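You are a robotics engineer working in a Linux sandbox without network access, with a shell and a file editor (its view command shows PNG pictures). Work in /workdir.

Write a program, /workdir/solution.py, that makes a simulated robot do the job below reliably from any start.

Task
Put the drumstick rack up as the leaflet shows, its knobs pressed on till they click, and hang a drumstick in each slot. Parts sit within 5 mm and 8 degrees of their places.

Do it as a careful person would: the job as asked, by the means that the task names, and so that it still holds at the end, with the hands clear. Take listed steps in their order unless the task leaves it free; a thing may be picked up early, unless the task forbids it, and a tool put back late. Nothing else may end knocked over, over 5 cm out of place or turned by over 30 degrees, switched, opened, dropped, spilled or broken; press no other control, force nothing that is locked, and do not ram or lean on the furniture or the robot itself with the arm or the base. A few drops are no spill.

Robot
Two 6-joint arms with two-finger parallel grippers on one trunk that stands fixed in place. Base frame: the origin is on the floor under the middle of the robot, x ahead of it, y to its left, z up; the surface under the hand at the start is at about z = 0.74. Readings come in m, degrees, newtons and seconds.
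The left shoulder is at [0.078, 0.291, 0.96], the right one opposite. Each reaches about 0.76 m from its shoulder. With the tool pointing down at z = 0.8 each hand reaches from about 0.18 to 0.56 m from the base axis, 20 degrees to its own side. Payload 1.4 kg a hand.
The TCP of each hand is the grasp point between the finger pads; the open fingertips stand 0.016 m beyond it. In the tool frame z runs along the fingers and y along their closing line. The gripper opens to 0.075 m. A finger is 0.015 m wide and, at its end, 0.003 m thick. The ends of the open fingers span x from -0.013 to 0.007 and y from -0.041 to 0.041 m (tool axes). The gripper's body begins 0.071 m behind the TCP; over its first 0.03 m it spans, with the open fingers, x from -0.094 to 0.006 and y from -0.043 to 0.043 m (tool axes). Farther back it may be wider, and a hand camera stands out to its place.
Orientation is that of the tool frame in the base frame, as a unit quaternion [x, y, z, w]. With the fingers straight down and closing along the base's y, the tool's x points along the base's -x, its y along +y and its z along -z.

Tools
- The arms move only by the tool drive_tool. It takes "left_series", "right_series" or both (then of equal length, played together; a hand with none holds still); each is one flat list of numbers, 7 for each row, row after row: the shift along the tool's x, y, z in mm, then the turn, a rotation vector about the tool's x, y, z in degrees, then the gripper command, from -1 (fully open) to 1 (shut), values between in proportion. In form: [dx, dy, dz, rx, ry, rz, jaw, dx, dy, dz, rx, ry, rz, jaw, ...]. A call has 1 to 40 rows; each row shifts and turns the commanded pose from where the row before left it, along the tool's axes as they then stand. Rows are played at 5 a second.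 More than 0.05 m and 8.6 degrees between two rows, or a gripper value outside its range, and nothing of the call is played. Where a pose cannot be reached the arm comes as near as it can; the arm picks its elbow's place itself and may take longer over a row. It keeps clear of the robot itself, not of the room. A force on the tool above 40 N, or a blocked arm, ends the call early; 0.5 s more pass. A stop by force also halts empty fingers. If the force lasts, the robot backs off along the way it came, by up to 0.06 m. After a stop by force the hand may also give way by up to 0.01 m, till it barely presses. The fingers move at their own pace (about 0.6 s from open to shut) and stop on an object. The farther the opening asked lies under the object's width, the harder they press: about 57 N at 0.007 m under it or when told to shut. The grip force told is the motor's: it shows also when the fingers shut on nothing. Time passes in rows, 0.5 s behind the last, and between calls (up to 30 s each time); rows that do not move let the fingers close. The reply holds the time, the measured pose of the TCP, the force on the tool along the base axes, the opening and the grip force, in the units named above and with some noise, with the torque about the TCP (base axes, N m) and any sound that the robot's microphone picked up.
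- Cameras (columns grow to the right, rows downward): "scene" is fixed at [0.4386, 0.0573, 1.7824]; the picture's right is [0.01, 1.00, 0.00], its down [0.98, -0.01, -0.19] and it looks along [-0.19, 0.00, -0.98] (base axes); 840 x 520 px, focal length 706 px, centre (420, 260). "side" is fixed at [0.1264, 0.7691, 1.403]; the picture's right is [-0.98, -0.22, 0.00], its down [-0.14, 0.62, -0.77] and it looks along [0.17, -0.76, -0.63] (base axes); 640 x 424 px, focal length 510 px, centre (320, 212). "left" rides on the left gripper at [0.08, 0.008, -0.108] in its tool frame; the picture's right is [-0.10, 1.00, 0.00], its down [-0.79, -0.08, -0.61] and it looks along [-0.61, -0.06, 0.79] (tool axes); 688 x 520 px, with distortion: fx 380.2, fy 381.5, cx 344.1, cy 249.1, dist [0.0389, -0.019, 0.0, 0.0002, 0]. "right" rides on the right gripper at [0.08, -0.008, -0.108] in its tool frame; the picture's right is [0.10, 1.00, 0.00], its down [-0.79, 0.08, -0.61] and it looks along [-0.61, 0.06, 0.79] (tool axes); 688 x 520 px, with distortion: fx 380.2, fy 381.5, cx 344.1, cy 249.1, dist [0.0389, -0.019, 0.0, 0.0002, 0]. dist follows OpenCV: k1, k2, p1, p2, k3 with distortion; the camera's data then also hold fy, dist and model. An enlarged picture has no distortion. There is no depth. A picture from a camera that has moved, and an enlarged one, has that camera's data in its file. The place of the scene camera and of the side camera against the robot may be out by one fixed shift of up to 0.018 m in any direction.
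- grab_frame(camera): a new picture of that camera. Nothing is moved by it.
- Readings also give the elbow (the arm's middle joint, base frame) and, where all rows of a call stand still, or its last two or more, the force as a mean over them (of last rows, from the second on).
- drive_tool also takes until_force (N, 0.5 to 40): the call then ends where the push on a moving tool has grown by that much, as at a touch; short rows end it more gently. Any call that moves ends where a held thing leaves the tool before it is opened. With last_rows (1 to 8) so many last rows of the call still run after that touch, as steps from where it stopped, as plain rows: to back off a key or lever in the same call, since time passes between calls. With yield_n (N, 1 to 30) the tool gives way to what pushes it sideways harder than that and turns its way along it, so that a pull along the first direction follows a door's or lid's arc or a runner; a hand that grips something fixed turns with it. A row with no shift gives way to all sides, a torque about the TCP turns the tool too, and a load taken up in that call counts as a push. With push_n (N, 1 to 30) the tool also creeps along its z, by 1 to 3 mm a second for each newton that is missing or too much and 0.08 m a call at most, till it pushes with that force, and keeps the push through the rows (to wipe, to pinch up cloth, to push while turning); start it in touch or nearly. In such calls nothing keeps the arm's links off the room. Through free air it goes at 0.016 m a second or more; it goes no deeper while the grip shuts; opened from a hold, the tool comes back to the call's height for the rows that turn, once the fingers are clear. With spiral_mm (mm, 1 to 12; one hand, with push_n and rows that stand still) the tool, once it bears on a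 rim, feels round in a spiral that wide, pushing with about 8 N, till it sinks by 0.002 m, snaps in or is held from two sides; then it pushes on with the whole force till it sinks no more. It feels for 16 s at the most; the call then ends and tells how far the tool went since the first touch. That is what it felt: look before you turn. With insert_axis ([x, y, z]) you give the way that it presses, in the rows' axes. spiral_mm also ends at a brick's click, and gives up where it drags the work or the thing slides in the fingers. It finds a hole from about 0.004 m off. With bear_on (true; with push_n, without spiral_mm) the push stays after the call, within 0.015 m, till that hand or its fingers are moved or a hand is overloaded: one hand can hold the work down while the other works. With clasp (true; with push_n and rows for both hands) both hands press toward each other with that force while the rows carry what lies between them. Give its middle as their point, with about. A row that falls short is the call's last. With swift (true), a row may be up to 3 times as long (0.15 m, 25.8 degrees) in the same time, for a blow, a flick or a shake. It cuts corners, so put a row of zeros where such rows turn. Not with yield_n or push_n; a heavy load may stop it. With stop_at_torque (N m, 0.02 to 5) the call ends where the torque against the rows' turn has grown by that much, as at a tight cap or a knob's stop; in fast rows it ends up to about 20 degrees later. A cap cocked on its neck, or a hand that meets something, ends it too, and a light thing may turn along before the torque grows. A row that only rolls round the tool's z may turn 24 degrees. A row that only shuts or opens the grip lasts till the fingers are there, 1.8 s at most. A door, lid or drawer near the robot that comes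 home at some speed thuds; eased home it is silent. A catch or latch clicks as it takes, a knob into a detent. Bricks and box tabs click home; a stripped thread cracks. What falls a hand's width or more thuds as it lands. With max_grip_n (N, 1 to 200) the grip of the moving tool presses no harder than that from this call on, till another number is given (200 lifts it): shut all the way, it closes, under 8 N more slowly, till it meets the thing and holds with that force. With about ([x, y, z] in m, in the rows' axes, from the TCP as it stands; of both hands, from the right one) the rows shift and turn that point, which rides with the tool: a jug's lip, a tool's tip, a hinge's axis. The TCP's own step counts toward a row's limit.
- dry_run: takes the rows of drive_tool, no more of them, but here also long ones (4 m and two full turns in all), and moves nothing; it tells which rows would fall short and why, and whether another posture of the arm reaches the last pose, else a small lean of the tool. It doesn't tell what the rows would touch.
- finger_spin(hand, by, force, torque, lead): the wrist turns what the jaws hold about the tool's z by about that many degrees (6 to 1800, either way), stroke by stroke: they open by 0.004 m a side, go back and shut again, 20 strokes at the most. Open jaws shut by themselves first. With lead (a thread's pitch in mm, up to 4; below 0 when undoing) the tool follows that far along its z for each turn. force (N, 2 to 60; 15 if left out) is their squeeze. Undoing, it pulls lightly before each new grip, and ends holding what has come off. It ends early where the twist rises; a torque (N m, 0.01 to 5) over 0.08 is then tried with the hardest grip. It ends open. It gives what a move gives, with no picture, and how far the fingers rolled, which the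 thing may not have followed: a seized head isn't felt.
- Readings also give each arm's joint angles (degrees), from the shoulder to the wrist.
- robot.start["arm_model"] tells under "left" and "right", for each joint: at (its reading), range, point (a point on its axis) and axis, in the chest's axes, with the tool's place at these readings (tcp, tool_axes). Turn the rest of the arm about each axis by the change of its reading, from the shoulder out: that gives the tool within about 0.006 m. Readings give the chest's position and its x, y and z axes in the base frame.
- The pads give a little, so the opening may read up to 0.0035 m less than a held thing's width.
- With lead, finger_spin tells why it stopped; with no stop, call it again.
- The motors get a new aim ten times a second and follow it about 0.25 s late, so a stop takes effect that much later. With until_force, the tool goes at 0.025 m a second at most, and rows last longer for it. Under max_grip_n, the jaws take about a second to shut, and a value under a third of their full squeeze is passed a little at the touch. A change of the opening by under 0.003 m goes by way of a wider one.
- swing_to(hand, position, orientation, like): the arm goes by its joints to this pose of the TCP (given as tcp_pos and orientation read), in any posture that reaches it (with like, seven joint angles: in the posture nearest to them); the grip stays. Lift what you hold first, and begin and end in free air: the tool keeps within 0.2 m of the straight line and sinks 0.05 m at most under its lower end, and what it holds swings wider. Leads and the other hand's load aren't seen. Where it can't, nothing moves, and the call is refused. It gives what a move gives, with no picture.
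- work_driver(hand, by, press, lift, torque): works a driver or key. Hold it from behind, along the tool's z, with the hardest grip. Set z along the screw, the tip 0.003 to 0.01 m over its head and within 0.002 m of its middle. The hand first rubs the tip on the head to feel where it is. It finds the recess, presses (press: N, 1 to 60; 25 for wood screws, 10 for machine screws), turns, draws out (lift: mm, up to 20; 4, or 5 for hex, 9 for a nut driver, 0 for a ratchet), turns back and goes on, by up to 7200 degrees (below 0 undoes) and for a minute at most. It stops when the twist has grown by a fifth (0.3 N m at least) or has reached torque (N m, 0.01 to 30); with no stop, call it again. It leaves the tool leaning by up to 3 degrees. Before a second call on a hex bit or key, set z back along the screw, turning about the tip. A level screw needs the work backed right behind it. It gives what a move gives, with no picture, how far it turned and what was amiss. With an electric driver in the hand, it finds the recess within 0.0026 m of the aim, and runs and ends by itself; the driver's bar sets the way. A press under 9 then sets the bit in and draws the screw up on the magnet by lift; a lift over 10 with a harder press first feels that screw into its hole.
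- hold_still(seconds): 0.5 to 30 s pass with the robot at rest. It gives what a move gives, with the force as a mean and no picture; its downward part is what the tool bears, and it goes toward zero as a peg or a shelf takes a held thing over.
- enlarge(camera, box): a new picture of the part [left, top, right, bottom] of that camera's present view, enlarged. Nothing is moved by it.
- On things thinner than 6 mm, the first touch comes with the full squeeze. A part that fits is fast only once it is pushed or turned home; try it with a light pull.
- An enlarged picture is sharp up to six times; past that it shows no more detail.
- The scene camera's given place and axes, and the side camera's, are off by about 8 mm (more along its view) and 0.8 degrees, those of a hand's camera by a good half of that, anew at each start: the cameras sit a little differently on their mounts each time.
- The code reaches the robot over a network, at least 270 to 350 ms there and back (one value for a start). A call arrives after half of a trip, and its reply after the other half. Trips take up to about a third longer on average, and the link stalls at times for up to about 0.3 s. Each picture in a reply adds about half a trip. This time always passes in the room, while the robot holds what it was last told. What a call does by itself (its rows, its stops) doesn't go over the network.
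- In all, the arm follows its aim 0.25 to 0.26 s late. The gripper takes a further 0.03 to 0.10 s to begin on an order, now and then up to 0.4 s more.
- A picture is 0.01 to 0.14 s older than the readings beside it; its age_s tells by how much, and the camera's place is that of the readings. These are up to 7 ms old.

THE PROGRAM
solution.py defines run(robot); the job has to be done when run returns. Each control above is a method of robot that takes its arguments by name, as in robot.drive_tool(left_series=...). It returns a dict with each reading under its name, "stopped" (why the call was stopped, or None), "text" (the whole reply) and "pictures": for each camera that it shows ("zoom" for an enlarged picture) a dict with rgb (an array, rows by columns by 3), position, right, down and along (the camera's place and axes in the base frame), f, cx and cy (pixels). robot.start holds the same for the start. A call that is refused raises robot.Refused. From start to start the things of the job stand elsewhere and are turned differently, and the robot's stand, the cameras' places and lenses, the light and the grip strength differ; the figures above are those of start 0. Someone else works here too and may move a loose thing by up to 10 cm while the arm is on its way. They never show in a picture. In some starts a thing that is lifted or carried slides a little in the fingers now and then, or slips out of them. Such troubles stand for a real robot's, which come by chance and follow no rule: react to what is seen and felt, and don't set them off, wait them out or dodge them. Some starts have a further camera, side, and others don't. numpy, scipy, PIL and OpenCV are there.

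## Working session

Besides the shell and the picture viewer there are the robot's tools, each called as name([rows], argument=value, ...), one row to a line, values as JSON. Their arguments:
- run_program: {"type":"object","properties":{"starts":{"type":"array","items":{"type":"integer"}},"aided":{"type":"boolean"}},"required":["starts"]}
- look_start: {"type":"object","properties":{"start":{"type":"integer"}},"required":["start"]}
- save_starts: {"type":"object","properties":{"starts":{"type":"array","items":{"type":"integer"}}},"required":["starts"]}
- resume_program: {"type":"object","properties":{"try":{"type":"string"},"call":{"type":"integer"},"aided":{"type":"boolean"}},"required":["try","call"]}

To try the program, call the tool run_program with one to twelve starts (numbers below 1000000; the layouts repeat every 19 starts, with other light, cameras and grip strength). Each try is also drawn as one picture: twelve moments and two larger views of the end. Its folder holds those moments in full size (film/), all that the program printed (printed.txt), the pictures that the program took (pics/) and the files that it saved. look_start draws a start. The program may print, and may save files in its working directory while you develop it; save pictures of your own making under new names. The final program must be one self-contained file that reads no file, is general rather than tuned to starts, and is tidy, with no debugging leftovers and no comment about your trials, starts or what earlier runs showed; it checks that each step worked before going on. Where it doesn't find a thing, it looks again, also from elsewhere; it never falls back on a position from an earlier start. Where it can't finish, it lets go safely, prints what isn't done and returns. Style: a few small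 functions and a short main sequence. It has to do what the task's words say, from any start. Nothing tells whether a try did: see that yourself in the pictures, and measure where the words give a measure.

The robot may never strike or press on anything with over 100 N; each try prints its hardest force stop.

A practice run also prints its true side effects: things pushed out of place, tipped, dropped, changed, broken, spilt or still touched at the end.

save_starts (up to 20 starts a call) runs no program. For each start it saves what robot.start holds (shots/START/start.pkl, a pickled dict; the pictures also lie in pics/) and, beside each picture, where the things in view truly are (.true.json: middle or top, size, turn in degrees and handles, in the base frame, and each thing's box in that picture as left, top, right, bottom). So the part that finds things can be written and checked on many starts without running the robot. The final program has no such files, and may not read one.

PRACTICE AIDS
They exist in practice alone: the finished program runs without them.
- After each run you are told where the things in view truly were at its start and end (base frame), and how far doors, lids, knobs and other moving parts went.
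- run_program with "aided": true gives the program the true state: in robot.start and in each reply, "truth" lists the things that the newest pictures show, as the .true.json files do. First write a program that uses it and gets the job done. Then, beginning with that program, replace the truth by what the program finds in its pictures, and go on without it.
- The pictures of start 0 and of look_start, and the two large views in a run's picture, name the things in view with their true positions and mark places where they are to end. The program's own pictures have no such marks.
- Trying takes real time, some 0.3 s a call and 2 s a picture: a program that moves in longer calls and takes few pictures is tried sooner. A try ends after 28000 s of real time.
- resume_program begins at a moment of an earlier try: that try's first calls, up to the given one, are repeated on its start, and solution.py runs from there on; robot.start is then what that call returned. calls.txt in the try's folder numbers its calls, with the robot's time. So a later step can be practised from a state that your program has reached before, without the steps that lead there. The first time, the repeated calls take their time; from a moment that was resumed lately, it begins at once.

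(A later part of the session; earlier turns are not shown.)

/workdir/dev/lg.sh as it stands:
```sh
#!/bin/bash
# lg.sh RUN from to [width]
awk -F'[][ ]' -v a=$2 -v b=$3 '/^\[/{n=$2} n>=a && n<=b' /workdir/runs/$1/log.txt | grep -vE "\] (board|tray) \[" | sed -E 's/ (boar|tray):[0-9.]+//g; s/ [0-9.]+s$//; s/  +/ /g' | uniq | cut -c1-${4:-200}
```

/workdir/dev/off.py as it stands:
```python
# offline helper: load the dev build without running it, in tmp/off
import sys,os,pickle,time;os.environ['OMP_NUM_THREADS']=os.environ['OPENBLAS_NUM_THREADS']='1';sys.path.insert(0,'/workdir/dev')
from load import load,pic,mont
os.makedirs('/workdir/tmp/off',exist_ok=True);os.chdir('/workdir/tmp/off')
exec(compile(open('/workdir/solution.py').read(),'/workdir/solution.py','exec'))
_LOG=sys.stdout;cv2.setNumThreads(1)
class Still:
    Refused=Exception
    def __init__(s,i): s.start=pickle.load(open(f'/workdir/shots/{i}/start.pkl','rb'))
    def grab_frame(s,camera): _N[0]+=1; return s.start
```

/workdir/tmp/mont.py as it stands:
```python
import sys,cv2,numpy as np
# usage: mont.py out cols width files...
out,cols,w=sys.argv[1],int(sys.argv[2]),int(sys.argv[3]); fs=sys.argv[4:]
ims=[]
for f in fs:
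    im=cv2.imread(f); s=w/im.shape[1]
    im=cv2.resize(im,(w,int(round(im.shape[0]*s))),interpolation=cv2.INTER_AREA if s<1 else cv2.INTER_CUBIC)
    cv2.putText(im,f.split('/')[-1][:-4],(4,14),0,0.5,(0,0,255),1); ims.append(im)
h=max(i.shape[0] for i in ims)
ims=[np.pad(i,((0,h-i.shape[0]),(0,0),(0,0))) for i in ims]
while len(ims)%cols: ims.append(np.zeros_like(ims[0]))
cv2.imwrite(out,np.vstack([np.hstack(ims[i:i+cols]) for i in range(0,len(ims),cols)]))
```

View /workdir/tmp/m.png

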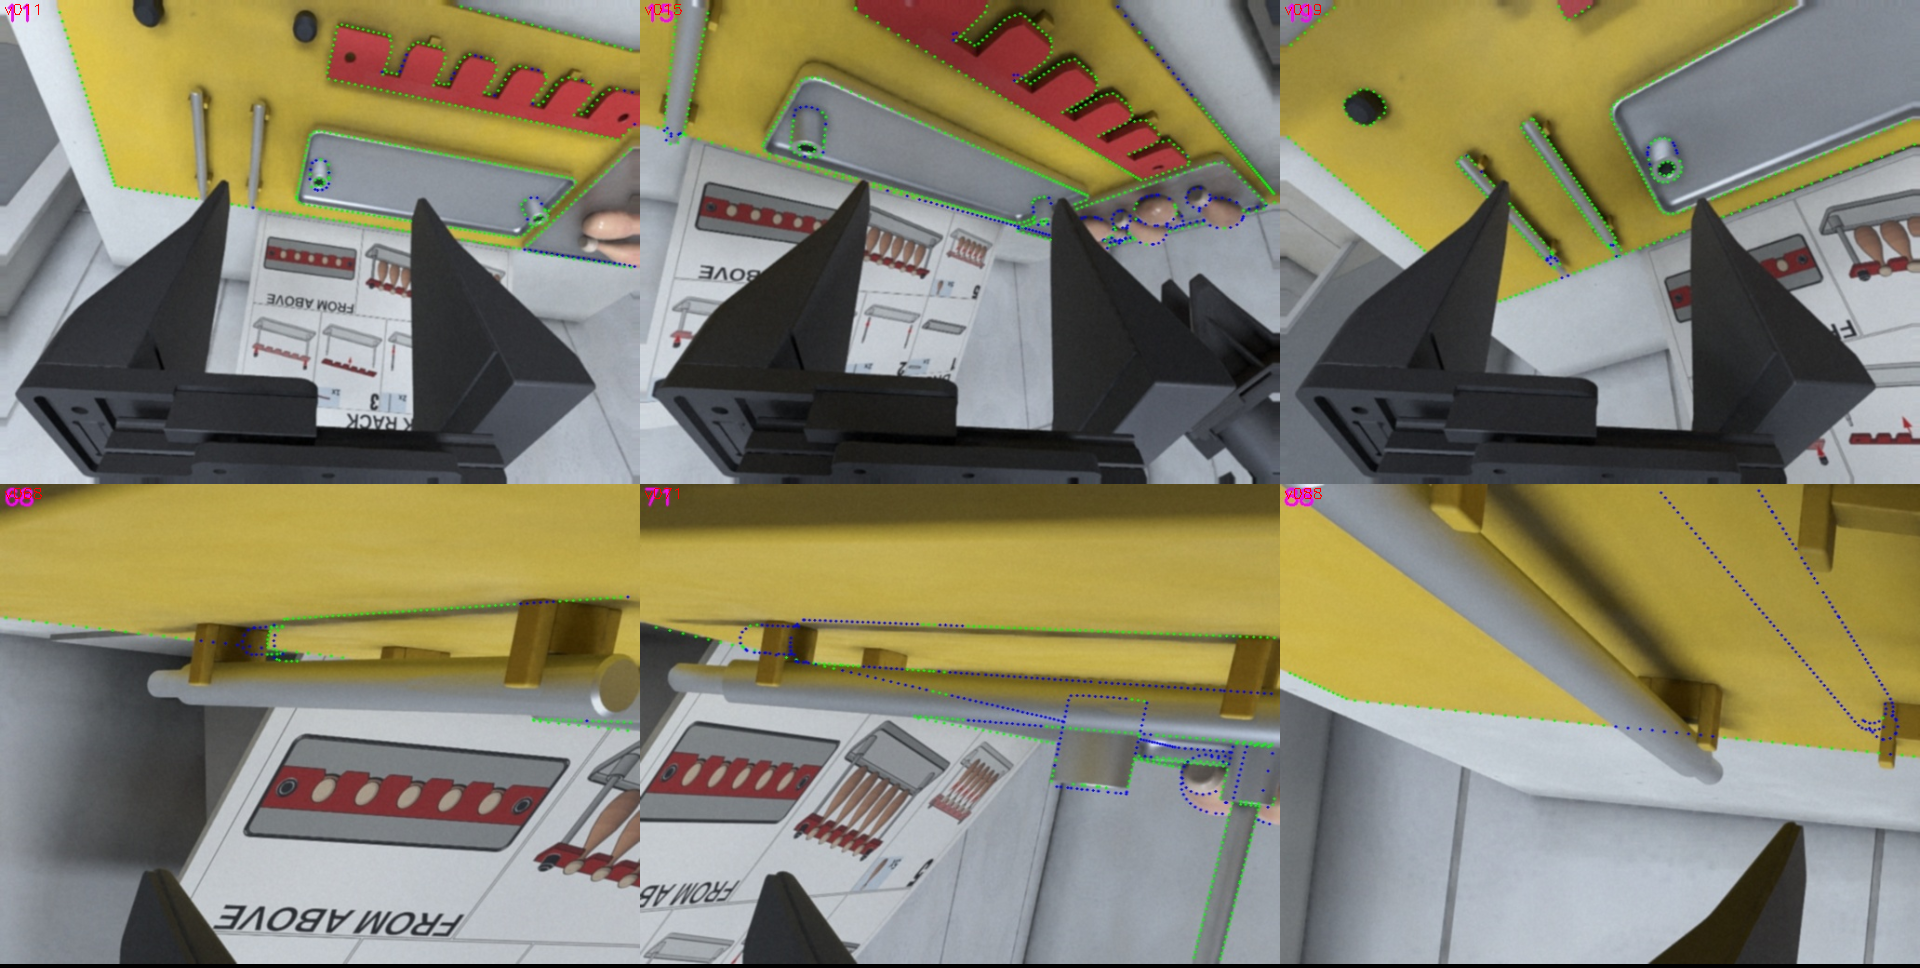

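```bash
cd /workdir; grep -E "SETB|INST" runs/016_start19/log.txt | cut -c1-120 | head -8;  N=$(grep -m1 SETB runs/016_start19/log.txt | tr -d '[' | cut -d' ' -f1); dev/lg.sh 016_start19 $((N-32)) $((N+12)) | grep -vE "\] (pan|drumstick) \[|strayed\? pan" | sed -E 's/ (drum):[0-9.]+//g; s/ drum\[[^]]*\]//g' | head -90
```

```text
[57 133s] INSTALLED left post 0.05212602668577764 [-0.01  0.01 -0.05 -0.07  0.06 -0.  ]
[91 205s] INSTALLED right post 0.13837543655278636 [ 0.04 -0.13  0.03  0.13  0.05  0.  ]
[130 290s] INSTALLED bar 0.6945706045709469 [ 0.46 -0.27  0.02 -0.01  0.13 -0.07]
[163 366s] INSTALLED left knob 0.6336877042080616 [ 0.16  0.06  0.61 -0.04 -0.04 -0.  ]
[206 444s] SETBACK the right knob did not go into its place
[218 518s] SETBACK stopped in row 22 (right hand): the force on the tool passed its limit at 47 N (the readings are from
[230 594s] SETBACK stopped in row 23 (right hand): the force on the tool passed its limit at 45 N (the readings are from
[247 676s] SETBACK no loose post is to be seen
[174 394s] study ['right'] pan:0.88 bar:0.86 post:0.17 post:0.17 knob:0.14 knob:0.77 L[0.1, -0.1, -0.1] R[-0.6, 0.5, 0.1]
[174 394s] err knob[-1.3, -1.1, -1.1] yaw 33.0 tilt 1 (est 0) GRIP [-2.0, -0.0, -0.3, -0.1, -1.1, -0.0]
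[174 394s] strayed? knob 0.77 0.78 [-0.3 0.01 0.31 -0.14 1.14 0.01] 
[174 394s] doubt knob [1.68 1.59 1.25]
[174 394s] watch left from [ 62.46 320.03 96.31]
[177 399s] study ['left', 'left'] pan:0.25 bar:0.79 post:0.28 knob:0.49 L[-0.4, -0.3, 0.3] R[0.1, -0.0, 0.2]
[177 399s] err knob[-1.6, 0.2, 1.0] yaw 33.0 tilt 1 (est 3) GRIP [-0.9, -0.0, -1.5, -0.0, -4.2, -0.0]
[177 399s] strayed? knob 0.48 0.62 [ 2.12 -0.05 -0.15 -0.75 5.03 -0.05] YES
[177 399s] doubt knob [0.98 1.39 0.42]
[177 399s] watch left from [-93.13 347.55 235.44]
[180 404s] study ['left', 'left'] pan:0.66 bar:0.91 post:0.71 knob:0.68 L[0.6, 0.2, 0.4] R[-0.3, -0.1, -0.1]
[180 404s] err knob[-0.3, -1.4, 1.0] yaw 33.0 tilt 1 (est 2) GRIP [1.2, 0.1, -1.6, -0.8, 0.8, -0.0]
[180 404s] strayed? knob 0.66 0.65 [-0.21 -0.02 -0.05 0.74 -0.79 -0.07] 
[180 404s] doubt knob [0.79 1.1 0.37]
[180 404s] watch left from [-93.13 347.55 235.44]
[183 407s] study ['left', 'left'] pan:0.69 bar:0.95 post:0.70 knob:0.67 L[-0.1, -0.0, 0.1] R[-0.0, -0.0, -0.0]
[183 407s] err knob[-0.3, -2.4, 0.8] yaw 33.0 tilt 1 (est 2) GRIP [1.2, 0.1, -1.6, -0.6, 0.6, -0.1]
[183 407s] strayed? knob 0.67 0.68 [-0.29 -0.03 -0.06 1. -0.61 0.13] 
[185 412s] guide [ 0. -0. 20.] [ 0.13 0.24 -0.51 0.32 0.23 0.1 ] F [2.56 2.47 0.25]
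[187 412s] study ['right', 'left'] pan:0.82 bar:0.89 post:0.22 post:0.27 knob:0.18 L[0.1, -0.0, -0.0] R[-0.7, 0.3, -0.3]
[187 412s] err knob[1.6, -4.1, 0.3] yaw 34.0 tilt 1 (est 0) GRIP [1.3, 0.2, -1.7, -0.7, 0.6, -0.1]
[187 412s] strayed? knob 0.16 0.71 [-2.02 -0.28 -0.06 -0.22 -6.29 -0.06] YES
[187 412s] doubt knob [0.74 0.78 0.63]
[192 422s] guide [-0. 0. 13.5] [ 0.75 0.22 0.17 -0.17 -0.09 -0.02] F [-2.19 -1.54 -1.44]
[193 424s] guide [-0. -0. 4.] [ 1.21 -0.03 2.84 0.01 -0.54 -0. ] F [0.05 0.02 2.95]
[194 425s] press [0.33 0.48 1.96]
[195 427s] press [-1.1 -0.05 4.49]
[196 428s] press [ 0.21 1.87 12.58]
[197 430s] press [-3.29 -0.17 15.85]
[198 432s] press [-3.3 1.6 21.61]
[199 433s] press [-3.9 1.78 23.83]
[202 435s] study ['right', 'left'] pan:0.81 bar:0.22 post:0.11 post:0.14 knob:0.69 L[-0.0, 0.1, 0.0] R[0.3, 0.7, 0.7]
[202 435s] err post[-2.4, -0.8, 0.4] yaw -32.0 tilt 2 (est 0) knob[0.1, -2.8, -1.5] yaw 34.0 tilt 5 (est 2) GRIP [-0.8, -0.1, -1.8, -0.9, -6.1, -0.2]
[202 435s] strayed? knob 0.69 0.72 [-0.54 0.01 0.26 0.01 0.34 0.03] 
[202 435s] misfit 8.148310051118496 6.561688580110333 0.4731893158317915
[203 438s] reply drive_tool {'heard': 'snap'}
[204 440s] guide [-0. 0. 13.5] [-2.55 1.37 -2.21 0.71 1.19 -0.32] F [-1.62 -0.61 -3.42]
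[205 442s] reply drive_tool {'heard': 'pop'}
[205 442s] guide [ 0. -0. 20.] [-2.4 0.48 -1.64 0.53 0.77 -0.2 ] F [ 0.47 1.06 -4.5 ]
[206 444s] guide [-0. 0. 36.] [-1.73 -2.61 0.41 -0.3 0. -0.15] F [ 1.05 0.67 -3.8 ]
[206 444s] SETBACK the right knob did not go into its place
[209 455s] study ['scene'] pan:0.94 post:0.25 knob:0.05 L[0.2, 0.1, -0.0] R[-0.1, 0.1, -0.0]
[209 455s] err GRIP [-0.8, -0.1, -1.8, -0.9, -6.1, -0.2]
[210 462s] reply drive_tool {'heard': 'thud, thud'}
[211 462s] study ['left'] pan:0.86 bar:0.04 post:0.77 post:0.13 L[0.2, -0.5, -0.3] R[-0.0, 0.1, 0.0]
[211 462s] err GRIP [-0.8, -0.1, -1.8, -0.9, -6.1, -0.2]
[211 462s] bar [(0.28, 421, 18, 899, 'K'), (0.0, 456, 20, 761, ''), (-0.03, 420, 19, 899, 'S'), (-0.11, 420, 19, 899, 'S')]
[211 462s] post [(1.11, 421, 169, 759, 'K'), (0.72, 421, 169, 759, 'S'), (0.6, 421, 169, 759, 'S'), (0.49, 419, -131, 758, 'K'), (0.23, 473, -135, 767, ''), (0.21, 474, 10, 767, ''), (0.13, 419, -131,
[211 462s] knob [(0.38, 421, 169, 908, 'K'), (0.02, 375, -142, 755, ''), (-0.02, 421, 169, 908, 'S'), (-0.06, 421, 194, 908, 'S'), (-0.07, 373, -139, 774, ''), (-0.13, 496, 430, 754, ''), (-0.23, 409,
[213 473s] study ['left'] pan:0.89 post:0.63 L[0.5, 0.5, 0.2] R[0.1, -0.0, 0.0]
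[213 473s] err GRIP [-0.8, -0.1, -1.8, -0.9, -6.1, -0.2]
[213 473s] bar [(-0.04, 420, 18, 899, 'S'), (-0.13, 420, 18, 899, 'S')]
[213 473s] post [(1.06, 420, 169, 759, 'K'), (0.73, 420, 169, 759, 'S'), (0.63, 420, 169, 758, 'S'), (0.18, 168, -349, 768, ''), (0.15, 168, -374, 768, ''), (0.14, 419, -132, 759, 'S'), (0.13, 475, 14
[213 473s] knob [(0.27, 164, 253, 755, ''), (0.22, 175, 161, 766, ''), (0.19, 168, 334, 755, ''), (0.16, 165, 158, 755, ''), (0.11, 167, 335, 775, ''), (0.08, 176, 255, 766, ''), (0.07, 166, 159, 775,
[215 484s] study ['left'] pan:0.82 post:0.69 L[-0.4, -0.7, -0.1] R[0.0, 0.1, 0.0]
[215 484s] err GRIP [-0.8, -0.1, -1.8, -0.9, -6.1, -0.2]
[215 484s] bar [(-0.04, 420, 19, 899, 'S'), (-0.13, 420, 19, 899, 'S')]
[215 484s] post [(1.02, 420, 169, 759, 'K'), (0.7, 420, 169, 759, 'S'), (0.6, 420, 169, 758, 'S'), (0.17, 169, -237, 770, ''), (0.17, 168, -349, 768, ''), (0.14, 419, -132, 759, 'S'), (0.13, 168, -374
[215 484s] knob [(0.28, 606, -462, 755, ''), (0.27, 164, 253, 755, ''), (0.22, 175, 161, 766, ''), (0.19, 168, 334, 755, ''), (0.16, 165, 158, 755, ''), (0.12, 605, -452, 766, ''), (0.11, 167, 335, 77
[217 496s] study ['left'] pan:0.84 post:0.77 L[0.1, 0.5, -0.2] R[-0.0, -0.0, -0.0]
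[217 496s] err GRIP [-0.8, -0.1, -1.8, -0.9, -6.1, -0.2]
[217 496s] bar [(-0.04, 420, 18, 899, 'S'), (-0.13, 420, 18, 899, 'S')]
[217 496s] post [(1.03, 420, 169, 759, 'K'), (0.72, 420, 169, 758, 'S'), (0.62, 420, 169, 758, 'S'), (0.34, 636, -595, 765, ''), (0.34, 645, -622, 765, ''), (0.33, 169, -211, 766, ''), (0.2, 168, -350
[217 496s] knob [(0.28, 606, -462, 755, ''), (0.21, 510, 633, 756, ''), (0.19, 168, 334, 755, ''), (0.12, 605, -452, 766, ''), (0.12, 725, -246, 755, ''), (0.11, 167, 335, 775, ''), (0.08, 176, 255, 7
[218 518s] reply drive_tool {'stopped': 'stopped in row 22 (right hand): the force on the tool passed its limit at 47 N (the readings are from after the stop); the commanded pose is now the measured o
[218 518s] SETBACK stopped in row 22 (right hand): the force on the tool passed its limit at 47 N (the readings are from after the stop); the commanded pose is now the measured one
```

```bash
cd /workdir; cat dev/calls.py | head -20; python dev/calls.py 016_start19 187 206; cd runs/016_start19; python ../../tmp/mont.py /workdir/tmp/m.png 3 640 v177.jpg v183.jpg v186.jpg v187.jpg v201.jpg v202.jpg
```

```text
# python dev/calls.py RUN from to : commanded vs measured motion
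exec(open('/workdir/dev/off.py').read())
R=load(sys.argv[1]);lo,hi=map(int,sys.argv[2:4]);P={}
def rd(r,h):
    T=shift(np.array(r[h+'_tcp_pos'])*1000);T[:3,:3]=Rotation.from_quat(r[h+'_orientation']).as_matrix();return T
for name,n,k,r in R:
    if not r or 'left_tcp_pos' not in r: continue
    for h in SIDE:
        T=rd(r,h)
        if lo<=n<=hi and h+'_series' in k:
            C=P[h];rows=np.reshape(k[h+'_series'],(-1,7))
            for x in rows: C=C@nudged(np.eye(4),x[:6])
            print(n,h[0],len(rows),'cmd',twist_between(P[h],C).round(1),'got',twist_between(P[h],T).round(1),'F',r.get(h+'_mean force',r[h+'_wrist_force']),'op %.1f'%(r[h+'_opening']*1e3),{a:b for a,b in k.items() if 'series' not in a},r['stopped'] or '')
        P[h]=T
188 r 11 cmd [-0.6  0.5 -5.2 -4.  -5.3 -0.8] got [-1.   1.1 -5.8 -3.4 -5.  -0.3] F [3.61, 1.49, 0.75] op 20.3 {'until_force': 14} 
189 r 4 cmd [ 1.5 -2.2  0.2 -0.7 -0.4 -0.4] got [ 0.5 -1.8  0.4 -0.4 -0.4 -0.4] F [-1.61, -1.72, -1.18] op 20.3 {'until_force': 14} 
190 r 3 cmd [ 1.  -0.4 -0.2 -0.2  0.   0. ] got [ 2.1  0.5  0.7 -0.5 -0.4 -0. ] F [-1.92, -1.44, -0.8] op 20.3 {'until_force': 14} 
191 r 3 cmd [-1.1 -0.9 -0.9  0.3  0.4  0. ] got [-0.5 -2.3 -1.2  0.1  0.3 -0.1] F [0.75, 1.13, -0.08] op 20.3 {'until_force': 14} 
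192 r 3 cmd [-0.6  1.4  0.3  0.2  0.1  0.1] got [ 0.1  1.7  0.5 -0.  -0.   0.1] F [-2.19, -1.54, -1.44] op 20.3 {'until_force': 14} 
193 r 5 cmd [-0.9 -0.2 -9.7  0.2  0.1  0. ] got [ 0.2 -0.2 -6.8  0.2 -0.4  0. ] F [0.05, 0.02, 2.95] op 20.3 {'until_force': 14} 
194 r 4 cmd [-0.1  0.  -3.5 -0.   0.  -0. ] got [-1.3 -0.9 -4.4 -0.3  0.4 -0. ] F [0.33, 0.48, 1.96] op 20.3 {} 
195 r 4 cmd [-0.1  0.  -3.5 -0.   0.  -0. ] got [ 0.9  0.7 -1.3  0.1 -0.3  0. ] F [-1.1, -0.05, 4.49] op 20.3 {} 
196 r 4 cmd [-0.1  0.  -3.5 -0.   0.  -0. ] got [ 1.5 -1.2 -1.  -0.1 -0.6 -0.1] F [0.21, 1.87, 12.58] op 20.3 {} 
197 r 4 cmd [-0.1  0.  -3.5 -0.   0.  -0. ] got [ 0.2  0.2 -0.8 -0.3 -0.5  0.1] F [-3.29, -0.17, 15.85] op 20.3 {} 
198 r 4 cmd [-0.1  0.  -3.5 -0.   0.  -0. ] got [ 0.4 -0.1 -0.8 -0.3 -0.4  0.1] F [-3.3, 1.6, 21.61] op 20.3 {} 
199 r 4 cmd [-0.1  0.  -3.5 -0.   0.  -0. ] got [ 0.2 -0.9 -1.2 -0.4 -0.3 -0. ] F [-3.9, 1.78, 23.83] op 20.3 {} 
200 r 3 cmd [ 0.  -0.1  6.  -0.   0.   0. ] got [0.2 0.5 1.3 0.1 0.1 0. ] F [-5.6, 0.1, 13.8] op 20.3 {} 
203 r 6 cmd [-4.9  2.6 14.3  1.   2.2 -0.2] got [-6.3  4.5  4.6  1.6  3.6  0. ] F [-2.74, -2.52, -3.12] op 20.3 {'until_force': 14} 
204 r 5 cmd [ 2.9 -3.5  9.6 -0.7 -1.5 -0.1] got [ 0.7 -2.3  7.3  0.  -0.3 -0.4] F [-1.62, -0.61, -3.42] op 20.3 {'until_force': 14} 
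205 r 5 cmd [ 2.3 -1.3  8.8 -0.7 -1.2  0.3] got [ 0.1 -0.9  7.1 -0.2 -0.4  0.1] F [0.47, 1.06, -4.5] op 20.3 {'until_force': 14} 
206 r 6 cmd [ 2.3 -0.5 17.7 -0.5 -0.8  0.2] got [ 0.6 -3.  18.1 -0.8 -0.8  0. ] F [1.05, 0.67, -3.8] op 20.3 {'until_force': 14} 
```

View /workdir/tmp/m.png

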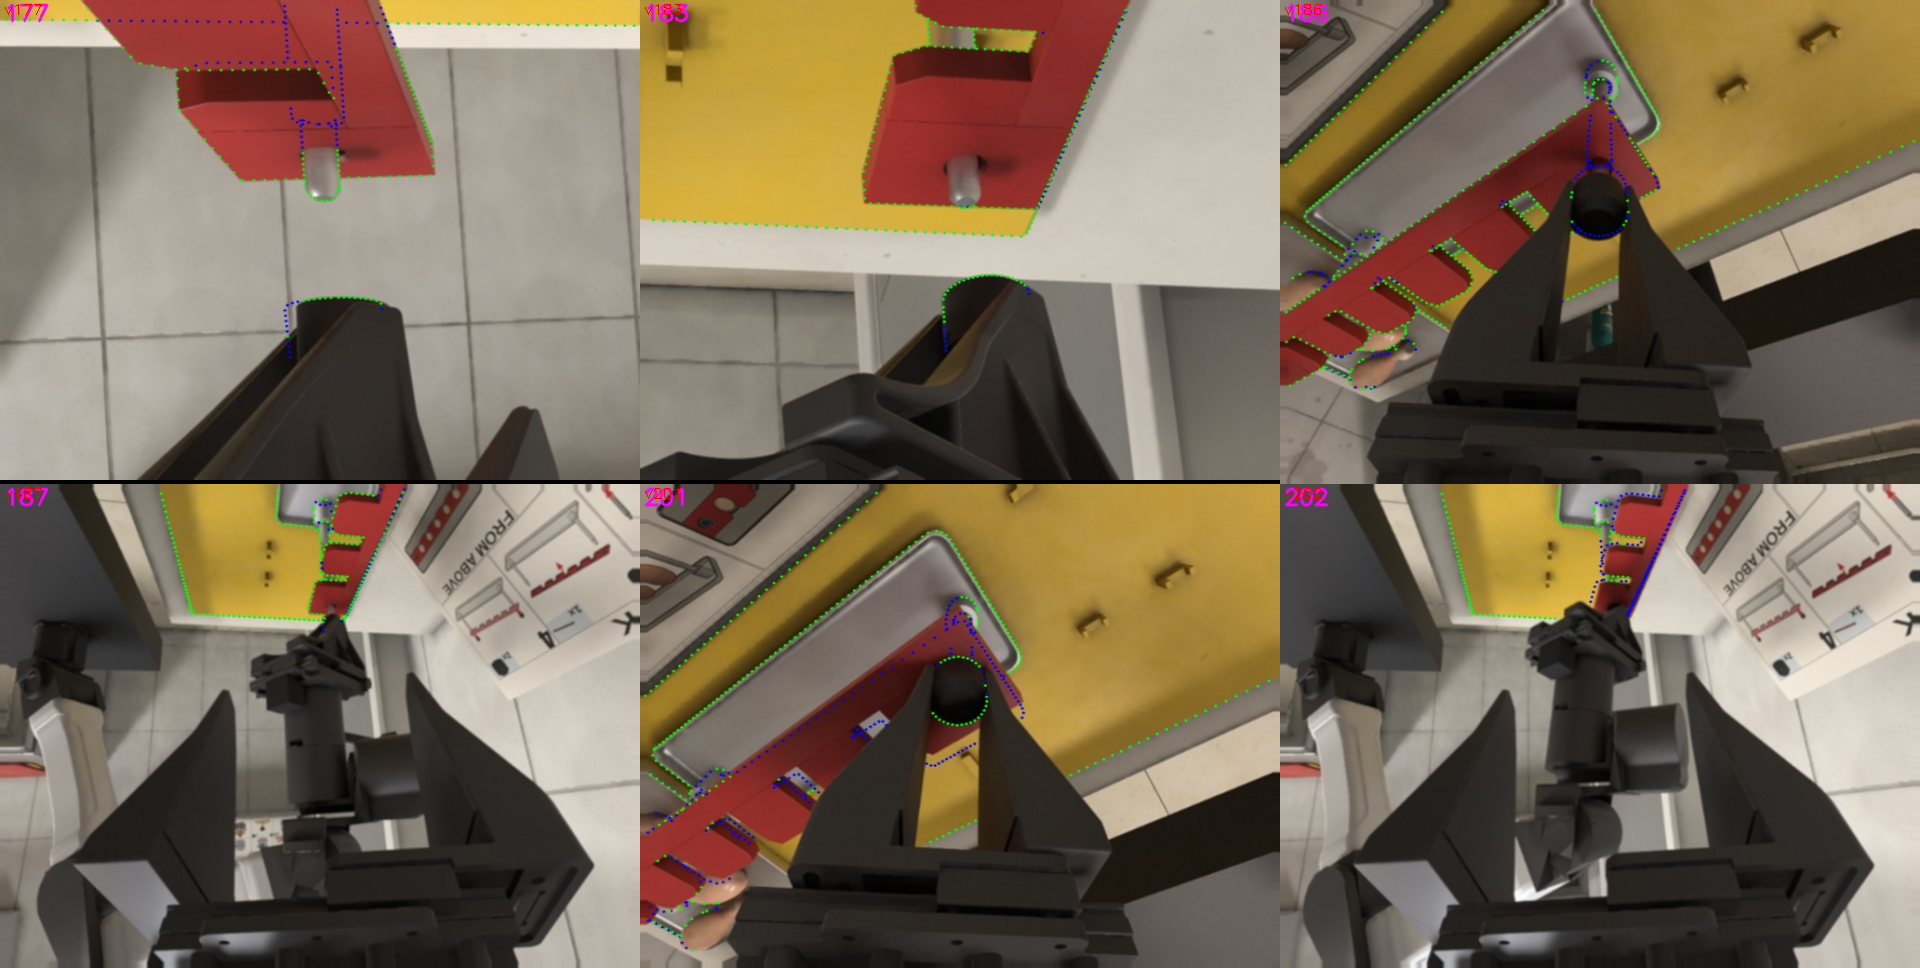

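```bash
cd /workdir; F='s/ (drum):[0-9.]+//g; s/ drum\[[^]]*\]//g'; for r in 016_start20 016_start103; do grep -E "SETB|INST" runs/$r/log.txt | cut -c1-100 | head -16;  N=$(grep -m1 SETB runs/$r/log.txt | tr -d '[' | cut -d' ' -f1); dev/lg.sh $r $((N-9)) $((N)) | grep -vE "\] (pan|drumstick) \[" | sed -E "$F" | head -40; done
```

```text
[57 167s] INSTALLED left post 0.07123795098788344 [ 0.03 -0.06 -0.02  0.11  0.19  0.  ]
[91 251s] INSTALLED right post 0.10608839517559299 [-0.1   0.02 -0.    0.06  0.08  0.  ]
[130 351s] SETBACK the pan is not where it should be
[147 433s] SETBACK the pan is not where it should be
[183 554s] SETBACK the pan is not where it should be
[121 336s] guide [ 0. 0. 23.5] [0.28 0.23 0.91 0.22 0.07 0.03] F [ 0.05 0.41 -2.28]
[123 340s] guide [ 0. 0. 13.] [-0.97 -0.35 0.03 -0.22 -0.01 0.01] F [-2.68 -2.28 -1.22]
[125 343s] guide [-0. 0. 1.] [ 1.19 0.79 0.43 0.21 -0.39 -0.14] F [3.42 2.82 3.7 ]
[127 343s] study ['right', 'left'] pan:0.20 post:0.02 bar:0.67 L[0.1, -0.0, 0.1] R[0.3, -0.1, 0.0]
[127 343s] err post[-2.3, -1.1, 1.2] yaw -3.0 tilt 1 (est 0) bar[-0.3, -0.7, 1.3] yaw -90.
[127 343s] strayed? bar 0.66 0.77 [ 0.26 -0.26 0.4 -2.37 0.04 1.86] 
[128 347s] guide [ 0. 0. 23.5] [-0.38 0.39 -3.09 -0.4 0.47 0.03] F [-0.29 -0.58 -3.13]
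[129 349s] guide [ 0. 0. 31.] [-0.54 -1.17 1.07 -0.14 0.22 0.02] F [ 2.58 2.01 -1.68]
[130 351s] guide [-0. 0. 50.] [ 0.32 1.05 -2.48 0.01 0.02 0.12] F [ 0.03 0.02 -2.74]
[130 351s] SETBACK the pan is not where it should be
[60 174s] INSTALLED left post 0.11021774924681847 [ 0.05 -0.08 -0.05  0.12  0.2   0.  ]
[91 241s] INSTALLED right post 0.09752716135954934 [ 0.08 -0.05  0.01  0.02  0.07  0.  ]
[122 316s] INSTALLED bar 1.23516397428649 [ 0.99  0.52  0.02 -0.03  0.32  0.05]
[157 393s] INSTALLED left knob 0.37001324580698197 [ 0.28 -0.02 -0.24 -0.01  0.02  0.  ]
[196 470s] SETBACK the pan is not where it should be
[225 540s] INSTALLED right knob 0.5240803687746112 [ 0.26 -0.14 -0.44  0.01 -0.01 -0.  ]
[229 553s] SETBACK the drumstick is not where it should be
[240 593s] SETBACK the drumstick is not where it should be
[284 713s] INSTALLED drumstick 1 from the right 1.2213581850432562 [ 0.47 -0.92 -0.65 -1.95 -1.76  0
[312 778s] INSTALLED drumstick 2 from the right 0.4836384010880958 [ 0.02  0.08 -0.48  0.62 -1.66 -0
[342 846s] INSTALLED drumstick 3 from the right 0.25809130764530286 [-0.1   0.06  0.23  0.01  0.15 -
[373 923s] INSTALLED drumstick 4 from the right 2.0068836438765896 [-1.9  -0.16 -0.62 -0.21 -1.73 -1
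[383 950s] SETBACK the drumstick is not where it should be
[408 1008s] INSTALLED drumstick 5 from the right 0.49815063670957227 [ 0.45  0.18 -0.11 -0.03  0.02 
[187 457s] press [-2.4 1.49 15.11]
[188 458s] press [-3.62 2.43 19.91]
[189 460s] press [-5.84 2.54 24.06]
[192 461s] study ['right', 'left'] pan:0.76 bar:0.07 post:0.03 post:0.24 knob:0.52 L[0.0, 0.0, 0.1] R[0.2, 0.5, 0.2]
[192 461s] err post[-3.5, 0.0, -0.3] yaw -1.0 tilt 2 (est 0) knob[1.1, -1.5, -1.4] yaw -51.0 tilt 8 (est 3) GRIP [1.8, -0.1, -2.8, -0.1, -6.0, -0.1]
[192 461s] strayed? knob 0.52 0.5 [-0.06 -0.05 -0.19 0.06 0.77 0.05] 
[194 466s] guide [ 0. 0. 13.5] [-1.49 1.27 -1.99 0.45 0.51 -0.02] F [ 0.27 -0.73 -1.92]
[195 468s] guide [ 0. 0. 20.] [-0.12 0.62 -0.1 0.33 0.19 -0.01] F [-0.28 -0.88 -1.89]
[196 470s] guide [ 0. 0. 36.] [ 0.25 0.36 -0.08 -0.13 -0.36 0.09] F [-0.36 -0.85 -1.51]
[196 470s] SETBACK the pan is not where it should be
```

```bash
cd /workdir; F='s/ (drum|post):[0-9.]+//g; s/ drum\[[^]]*\]//g'; for r in 016_start106; do grep -E "SETB|INST" runs/$r/log.txt | cut -c1-100 | head -16;  N=$(grep -m1 SETB runs/$r/log.txt | tr -d '[' | cut -d' ' -f1); dev/lg.sh $r $((N-6)) $((N+48)) | grep -vE "\] (pan|drumstick|bar|post) \[|strayed.*\] $" | sed -E "$F" | head -70; done
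```

```text
[55 135s] INSTALLED left post 0.070088813981004 [-0.04 -0.01  0.06 -0.02  0.05 -0.  ]
[88 212s] INSTALLED right post 0.01695463161376939 [-0.01 -0.02  0.    0.03  0.06 -0.  ]
[122 285s] INSTALLED bar 0.49514813171635536 [-0.33  0.16 -0.03  0.   -0.   -0.05]
[150 383s] SETBACK the knob slipped out of the fingers
[195 497s] SETBACK something is in the hand's way
[222 563s] SETBACK something is in the hand's way
[277 721s] SETBACK something is in the hand's way
[308 800s] SETBACK something is in the hand's way
[324 855s] SETBACK the knob is not where it should be
[351 928s] SETBACK something is in the hand's way
[145 370s] study ['left'] pan:0.91 knob:0.85 L[-0.4, 0.0, 0.0] R[0.0, 0.0, 0.0]
[146 374s] at grasp [-0.4 0.47 -0.57 -0.25 -0.14 -0.51] [-0.64 0.22 1.64]
[147 375s] opening 20.1 [-0.37 0.32 1.38]
[149 378s] study ['left'] pan:0.93 knob:0.76 L[-0.1, 0.0, -0.1] R[0.0, 0.0, 0.0]
[149 378s] err knob[0.6, -1.2, 0.5] yaw 99.0 tilt 0 (est 1) GRIP [-0.5, 0.0, 1.2, 0.0, -1.4, 0.0]
[150 383s] reply drive_tool {'stopped': 'stopped in row 17 (left hand): the held thing left the tool; the commanded pose is now the measured one', 'stopped in row 17 (left hand)': 'the held thing left
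[150 383s] SETBACK the knob slipped out of the fingers
[154 391s] study ['scene'] pan:0.89 bar:0.94 knob:0.57 L[0.4, -0.1, -0.0] R[-0.2, -0.1, -0.1]
[154 391s] err bar[1.5, 0.1, 2.3] yaw -90.0 tilt 0 (est 0) post[1.6, 0.1, 2.0] yaw -20.0 tilt 0 (est 0) knob[2.3, -1.2, 1.0]
[156 395s] study ['left'] pan:0.87 bar:0.84 L[0.7, 0.4, 0.1] R[0.0, 0.1, 0.0]
[156 395s] err bar[1.4, -0.4, 2.4] yaw -90.0 tilt 0 (est 0) post[1.5, -0.2, 2.0] yaw -20.0 tilt 0 (est 0)
[158 402s] study ['right'] pan:0.86 bar:0.91 knob:0.68 L[-0.0, -0.0, 0.0] R[-0.4, 0.0, -0.0]
[158 402s] err bar[1.4, -0.4, 2.4] yaw -90.0 tilt 0 (est 0) post[1.4, -0.3, 2.0] yaw -20.0 tilt 0 (est 0) knob[2.5, -1.0, 1.1]
[158 402s] knob [(1.06, 396, -278, 755, 'K'), (0.78, 395, -278, 755, ''), (0.73, 318, 144, 758, ''), (0.61, 395, -277, 773, ''), (0.6, 318, 144, 775, ''), (0.52, 326, 138, 768, ''), (0.5, 400, -269, 7
[159 408s] SAVED call 159
[159 408s] doubt knob [0.61 0.55 0.43]
[159 408s] doubt knob [5.25 5.26 1.51]
[159 408s] watch left from [-22.5 325.3 96.31]
[162 414s] study ['left', 'left'] pan:0.86 bar:0.52 knob:0.70 knob:0.44 L[-0.4, -0.4, 0.2] R[0.0, 0.0, -0.0]
[162 414s] err bar[1.4, -0.5, 2.4] yaw -90.0 tilt 0 (est 0) knob[2.4, -1.0, 1.2] knob[-0.4, 1.9, 1.7]
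[162 414s] doubt knob [0.44 2.65 0.78]
[162 414s] grasp 11.644160568630165 ('left', 'knob', array([316.61, 145.88, 756.7 ])) (array([ 0., 0., 11.]), 22, 14, 240, 0, 9, 0)
[165 436s] study ['left'] pan:0.90 knob:0.67 knob:0.67 L[-0.6, 0.2, -0.1] R[0.0, -0.0, -0.0]
[165 436s] err knob[2.5, -1.0, 1.2]
[167 439s] study ['left'] pan:0.89 knob:0.67 knob:0.64 L[0.4, 0.2, -0.0] R[-0.0, -0.0, 0.0]
[167 439s] err knob[2.4, -1.1, 1.2]
[168 442s] at grasp [-0.6 0.38 -0.18 -0.14 0.3 -0.8 ] [0.35 0.56 1.87]
[169 443s] opening 20.5 [0.13 0.31 2.26]
[171 446s] study ['left'] pan:0.91 knob:0.67 knob:0.57 L[-0.2, 0.3, -0.1] R[-0.0, -0.0, 0.0]
[171 446s] err knob[2.4, -1.1, 1.2] knob[-0.1, -1.2, -0.0] yaw -23.0 tilt 90 (est 1) GRIP [1.2, -0.2, 1.5, 0.0, -1.0, -0.0]
[173 454s] study ['left'] pan:0.86 bar:0.78 knob:0.60 L[0.7, -1.0, 0.2] R[-0.0, 0.0, 0.3]
[173 454s] err bar[1.6, -0.2, 2.6] yaw -90.0 tilt 0 (est 0) knob[0.2, -0.4, 0.6] yaw -19.0 tilt 91 (est 1) GRIP [1.4, -0.3, 1.6, 0.1, -0.8, -0.0]
[173 454s] doubt knob [1.04 2.22 1.16]
[173 454s] watch right from [ 87.86 -327.9 18.97]
[176 462s] study ['right', 'right'] bar:0.73 knob:0.28 L[-0.0, -0.0, 0.0] R[-0.7, 0.1, -0.0]
[176 462s] err bar[1.6, -0.2, 2.6] yaw -90.0 tilt 0 (est 0) knob[0.3, -0.9, 0.4] yaw -19.0 tilt 91 (est 0) GRIP [1.4, -0.3, 1.6, 0.1, -0
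[176 462s] doubt knob [1.01 2.21 1.14]
[176 462s] watch right from [ 87.86 -327.9 18.97]
[179 465s] study ['right', 'right'] bar:0.71 knob:0.31 L[0.3, 0.1, 0.3] R[-0.3, 0.3, 0.2]
[179 465s] err bar[1.7, -0.2, 2.6] yaw -90.0 tilt 0 (est 0) knob[1.4, -0.5, 2.8] yaw -19.0 tilt 91 (est 1) GRIP [3.0
[179 465s] doubt knob [0.86 1.93 0.71]
[179 465s] watch right from [-260.36 -217.98 17.21]
[182 475s] study ['right', 'right'] bar:0.94 knob:0.46 L[-0.1, -0.0, -0.3] R[0.7, -0.5, -0.7]
[182 475s] err post[1.4, -0.3, 2.2] yaw -20.0 tilt 0 (est 0) bar[1.6, -0.2, 2.5] yaw -90.0 tilt 0 (est 0) knob[1.4, -0.3, 2.3] yaw -19.0 tilt 91 (est 3) GRIP
[183 479s] guide [ 0. 0. 20.] [-0.81 -1.21 0.54 -0.51 0.49 -0.56] F [0.58 0.21 1.42]
[185 479s] study ['left', 'right'] pan:0.88 bar:0.82 knob:0.47 L[-0.2, 0.6, -0.1] R[0.0, 0.0, -0.1]
[185 479s] err post[1.5, -0.4, 2.1] yaw -20.0 tilt 0 (est 0) bar[1.6, -0.3, 2.4] yaw -90.0 tilt 0 (est 0) knob[1.2, -0.4, 2.6] yaw -25.0 tilt 93 (est 0) drum[
[185 479s] doubt knob [0.32 0.45 0.3 ]
[189 486s] guide [-0. 0. 13.5] [ 0.29 -0.09 0.11 0.3 -0.04 0.09] F [-2.14 0.64 -1.38]
[191 490s] guide [-0. -0. 4.] [ 2.39 3.11 4.42 1.05 -0.87 -0.21] F [-1.26 -1.35 17.28]
[192 492s] guide [-0. 0. 13.5] [ 0.5 -0.44 -3.77 -0.22 0.45 -0.05] F [-3.46 0.31 6.01]
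[194 495s] guide [ 0. 0. 20.] [-1.03 -1.98 -1.27 -0.52 0.48 0.21] F [-0.33 -0.17 -1.32]
[195 497s] guide [ 0. -0. 36.] [ 0.31 -0.39 0.11 0.07 -0.49 0.07] F [-0.06 0.4 -1.51]
[195 497s] SETBACK something is in the hand's way
[198 511s] study ['scene'] pan:0.85 bar:0.93 knob:0.57 L[0.0, -0.0, 0.0] R[-0.0, -0.0, 0.0]
[198 511s] err post[1.6, -0.4, 2.1] yaw -20.0 tilt 0 (est 0) bar[1.7, -0.4, 2.4] yaw -90.0 tilt 0 (est 0) knob[2.3, -1.1, 1.3] GRIP [3.1, -0.0, -0.4, -0.3, -
```

```bash
cd /workdir; dev/lg.sh 016_start103 226 241 260 | grep -vE "\] (pan|knob|bar|post) \[" | sed -E 's/ (post|knob):[0-9.]+//g'; dev/lg.sh 016_start103 374 383 260 | grep -vE "\] (pan|knob|bar|post) \[" | sed -E 's/ (post|knob):[0-9.]+//g' | tail -12; cd runs; python ../tmp/mont.py /workdir/tmp/m.png 3 640 016_start20/v126.jpg 016_start20/v127.jpg 016_start103/v229.jpg 016_start103/v240.jpg 016_start103/v383.jpg 016_start106/v162.jpg
```

```text
[226 542s] SAVED call 226
[226 542s] doubt drumstick [0.61 0.56 1.11]
[226 542s] doubt drumstick [0.77 0.61 1.07]
[226 542s] doubt drumstick [0.94 0.97 1.65]
[226 542s] watch left from [-134.35 134.35 62.46]
[229 553s] study ['left', 'left'] pan:0.72 bar:0.58 drum:0.20 drum:0.48 drum:0.22 drum:0.47 drum:0.31 L[0.1, 0.4, -0.1] R[-0.1, 0.0, 0.0]
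[229 553s] strayed? drumstick 0.17 0.3 [-5.62 7.78 1.12 2.01 -2.28 5. ] 
[229 553s] SETBACK the drumstick is not where it should be
[232 566s] study ['scene'] pan:0.79 bar:0.90 drum:0.62 drum:0.67 drum:0.55 drum:0.59 drum:0.59 L[-0.0, 0.0, 0.0] R[-0.0, 0.0, 0.0]
[232 566s] err drum[-0.3, 3.2, -2.2]
[234 571s] study ['left'] pan:0.86 bar:0.92 drum:0.71 drum:0.56 drum:0.58 drum:0.43 L[-0.0, -0.3, -0.0] R[0.0, 0.0, -0.0]
[236 579s] study ['right'] pan:0.84 bar:0.89 drum:0.49 drum:0.24 L[0.1, -0.0, 0.1] R[-0.4, 0.2, -0.0]
[236 579s] drumstick [(0.9, 276, 413, 770, 'K'), (0.83, 226, 345, 776, 'K'), (0.79, 358, 414, 770, 'K'), (0.79, 322, 345, 773, 'K'), (0.73, 276, 413, 771, ''), (0.65, 414, 346, 773, 'K'), (0.63, 358, 413, 770, ''), (0.61, 322, 345, 772, ''), (0.56, 224, 349, 7
[237 585s] SAVED call 237
[237 585s] doubt drumstick [0.63 0.56 1.25]
[237 585s] doubt drumstick [0.75 1.54 1.44]
[237 585s] doubt drumstick [0.64 0.6 0.84]
[237 585s] doubt drumstick [0.87 0.95 1.51]
[237 585s] watch left from [-134.35 134.35 62.46]
[240 593s] study ['left', 'left'] pan:0.70 bar:0.57 drum:0.18 drum:0.53 drum:0.42 drum:0.21 drum:0.23 L[0.4, 0.1, -0.1] R[-0.0, 0.1, -0.1]
[240 593s] strayed? drumstick 0.16 0.28 [-5.7 7.77 1.17 1.65 -2.17 5.13] 
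[240 593s] SETBACK the drumstick is not where it should be
[374 926s] doubt drumstick [0.43 0.53 0.62]
[374 926s] grasp 7.16732930777491 ('left', 'drumstick', array([412.87, 346.09, 773.44])) (array([0., 0., 1.]), 24, 9, 0, 0, 8, 15)
[376 935s] study ['left'] pan:0.78 drum:0.41 L[-0.0, -0.1, -0.0] R[-0.0, 0.0, 0.0]
[376 935s] strayed? drumstick 0.27 0.41 [ 1.16 -1.67 0.51 0.72 -0.08 1.08] 
[378 938s] study ['left'] pan:0.71 drum:0.48 L[-0.2, 0.4, 0.0] R[0.0, 0.0, -0.0]
[378 938s] strayed? drumstick 0.43 0.45 [ 0.46 -0.92 0.47 0.82 -0.09 0.88] 
[379 941s] at grasp [ 0.74 -0.52 0.39 -0.04 0.03 -0.01] [-0.82 0.75 1.81]
[380 943s] opening 25.8 [-2.14 0.34 0.72]
[383 950s] study ['left'] pan:0.77 bar:0.20 drum:0.29 drum:0.24 drum:0.50 drum:0.39 drum:0.21 L[0.0, -0.1, 0.0] R[-0.0, 0.0, 0.0]
[383 950s] err drum[-1.6, 1.1, 3.0] yaw -3.0 tilt 2 (est 0) GRIP [0.0, -0.0, 0.0, -0.0, -0.0, 0.0]
[383 950s] strayed? drumstick 0.18 0.23 [ 2.76 -0.07 1.75 -0.01 -5.16 0.06] 
[383 950s] SETBACK the drumstick is not where it should be
```

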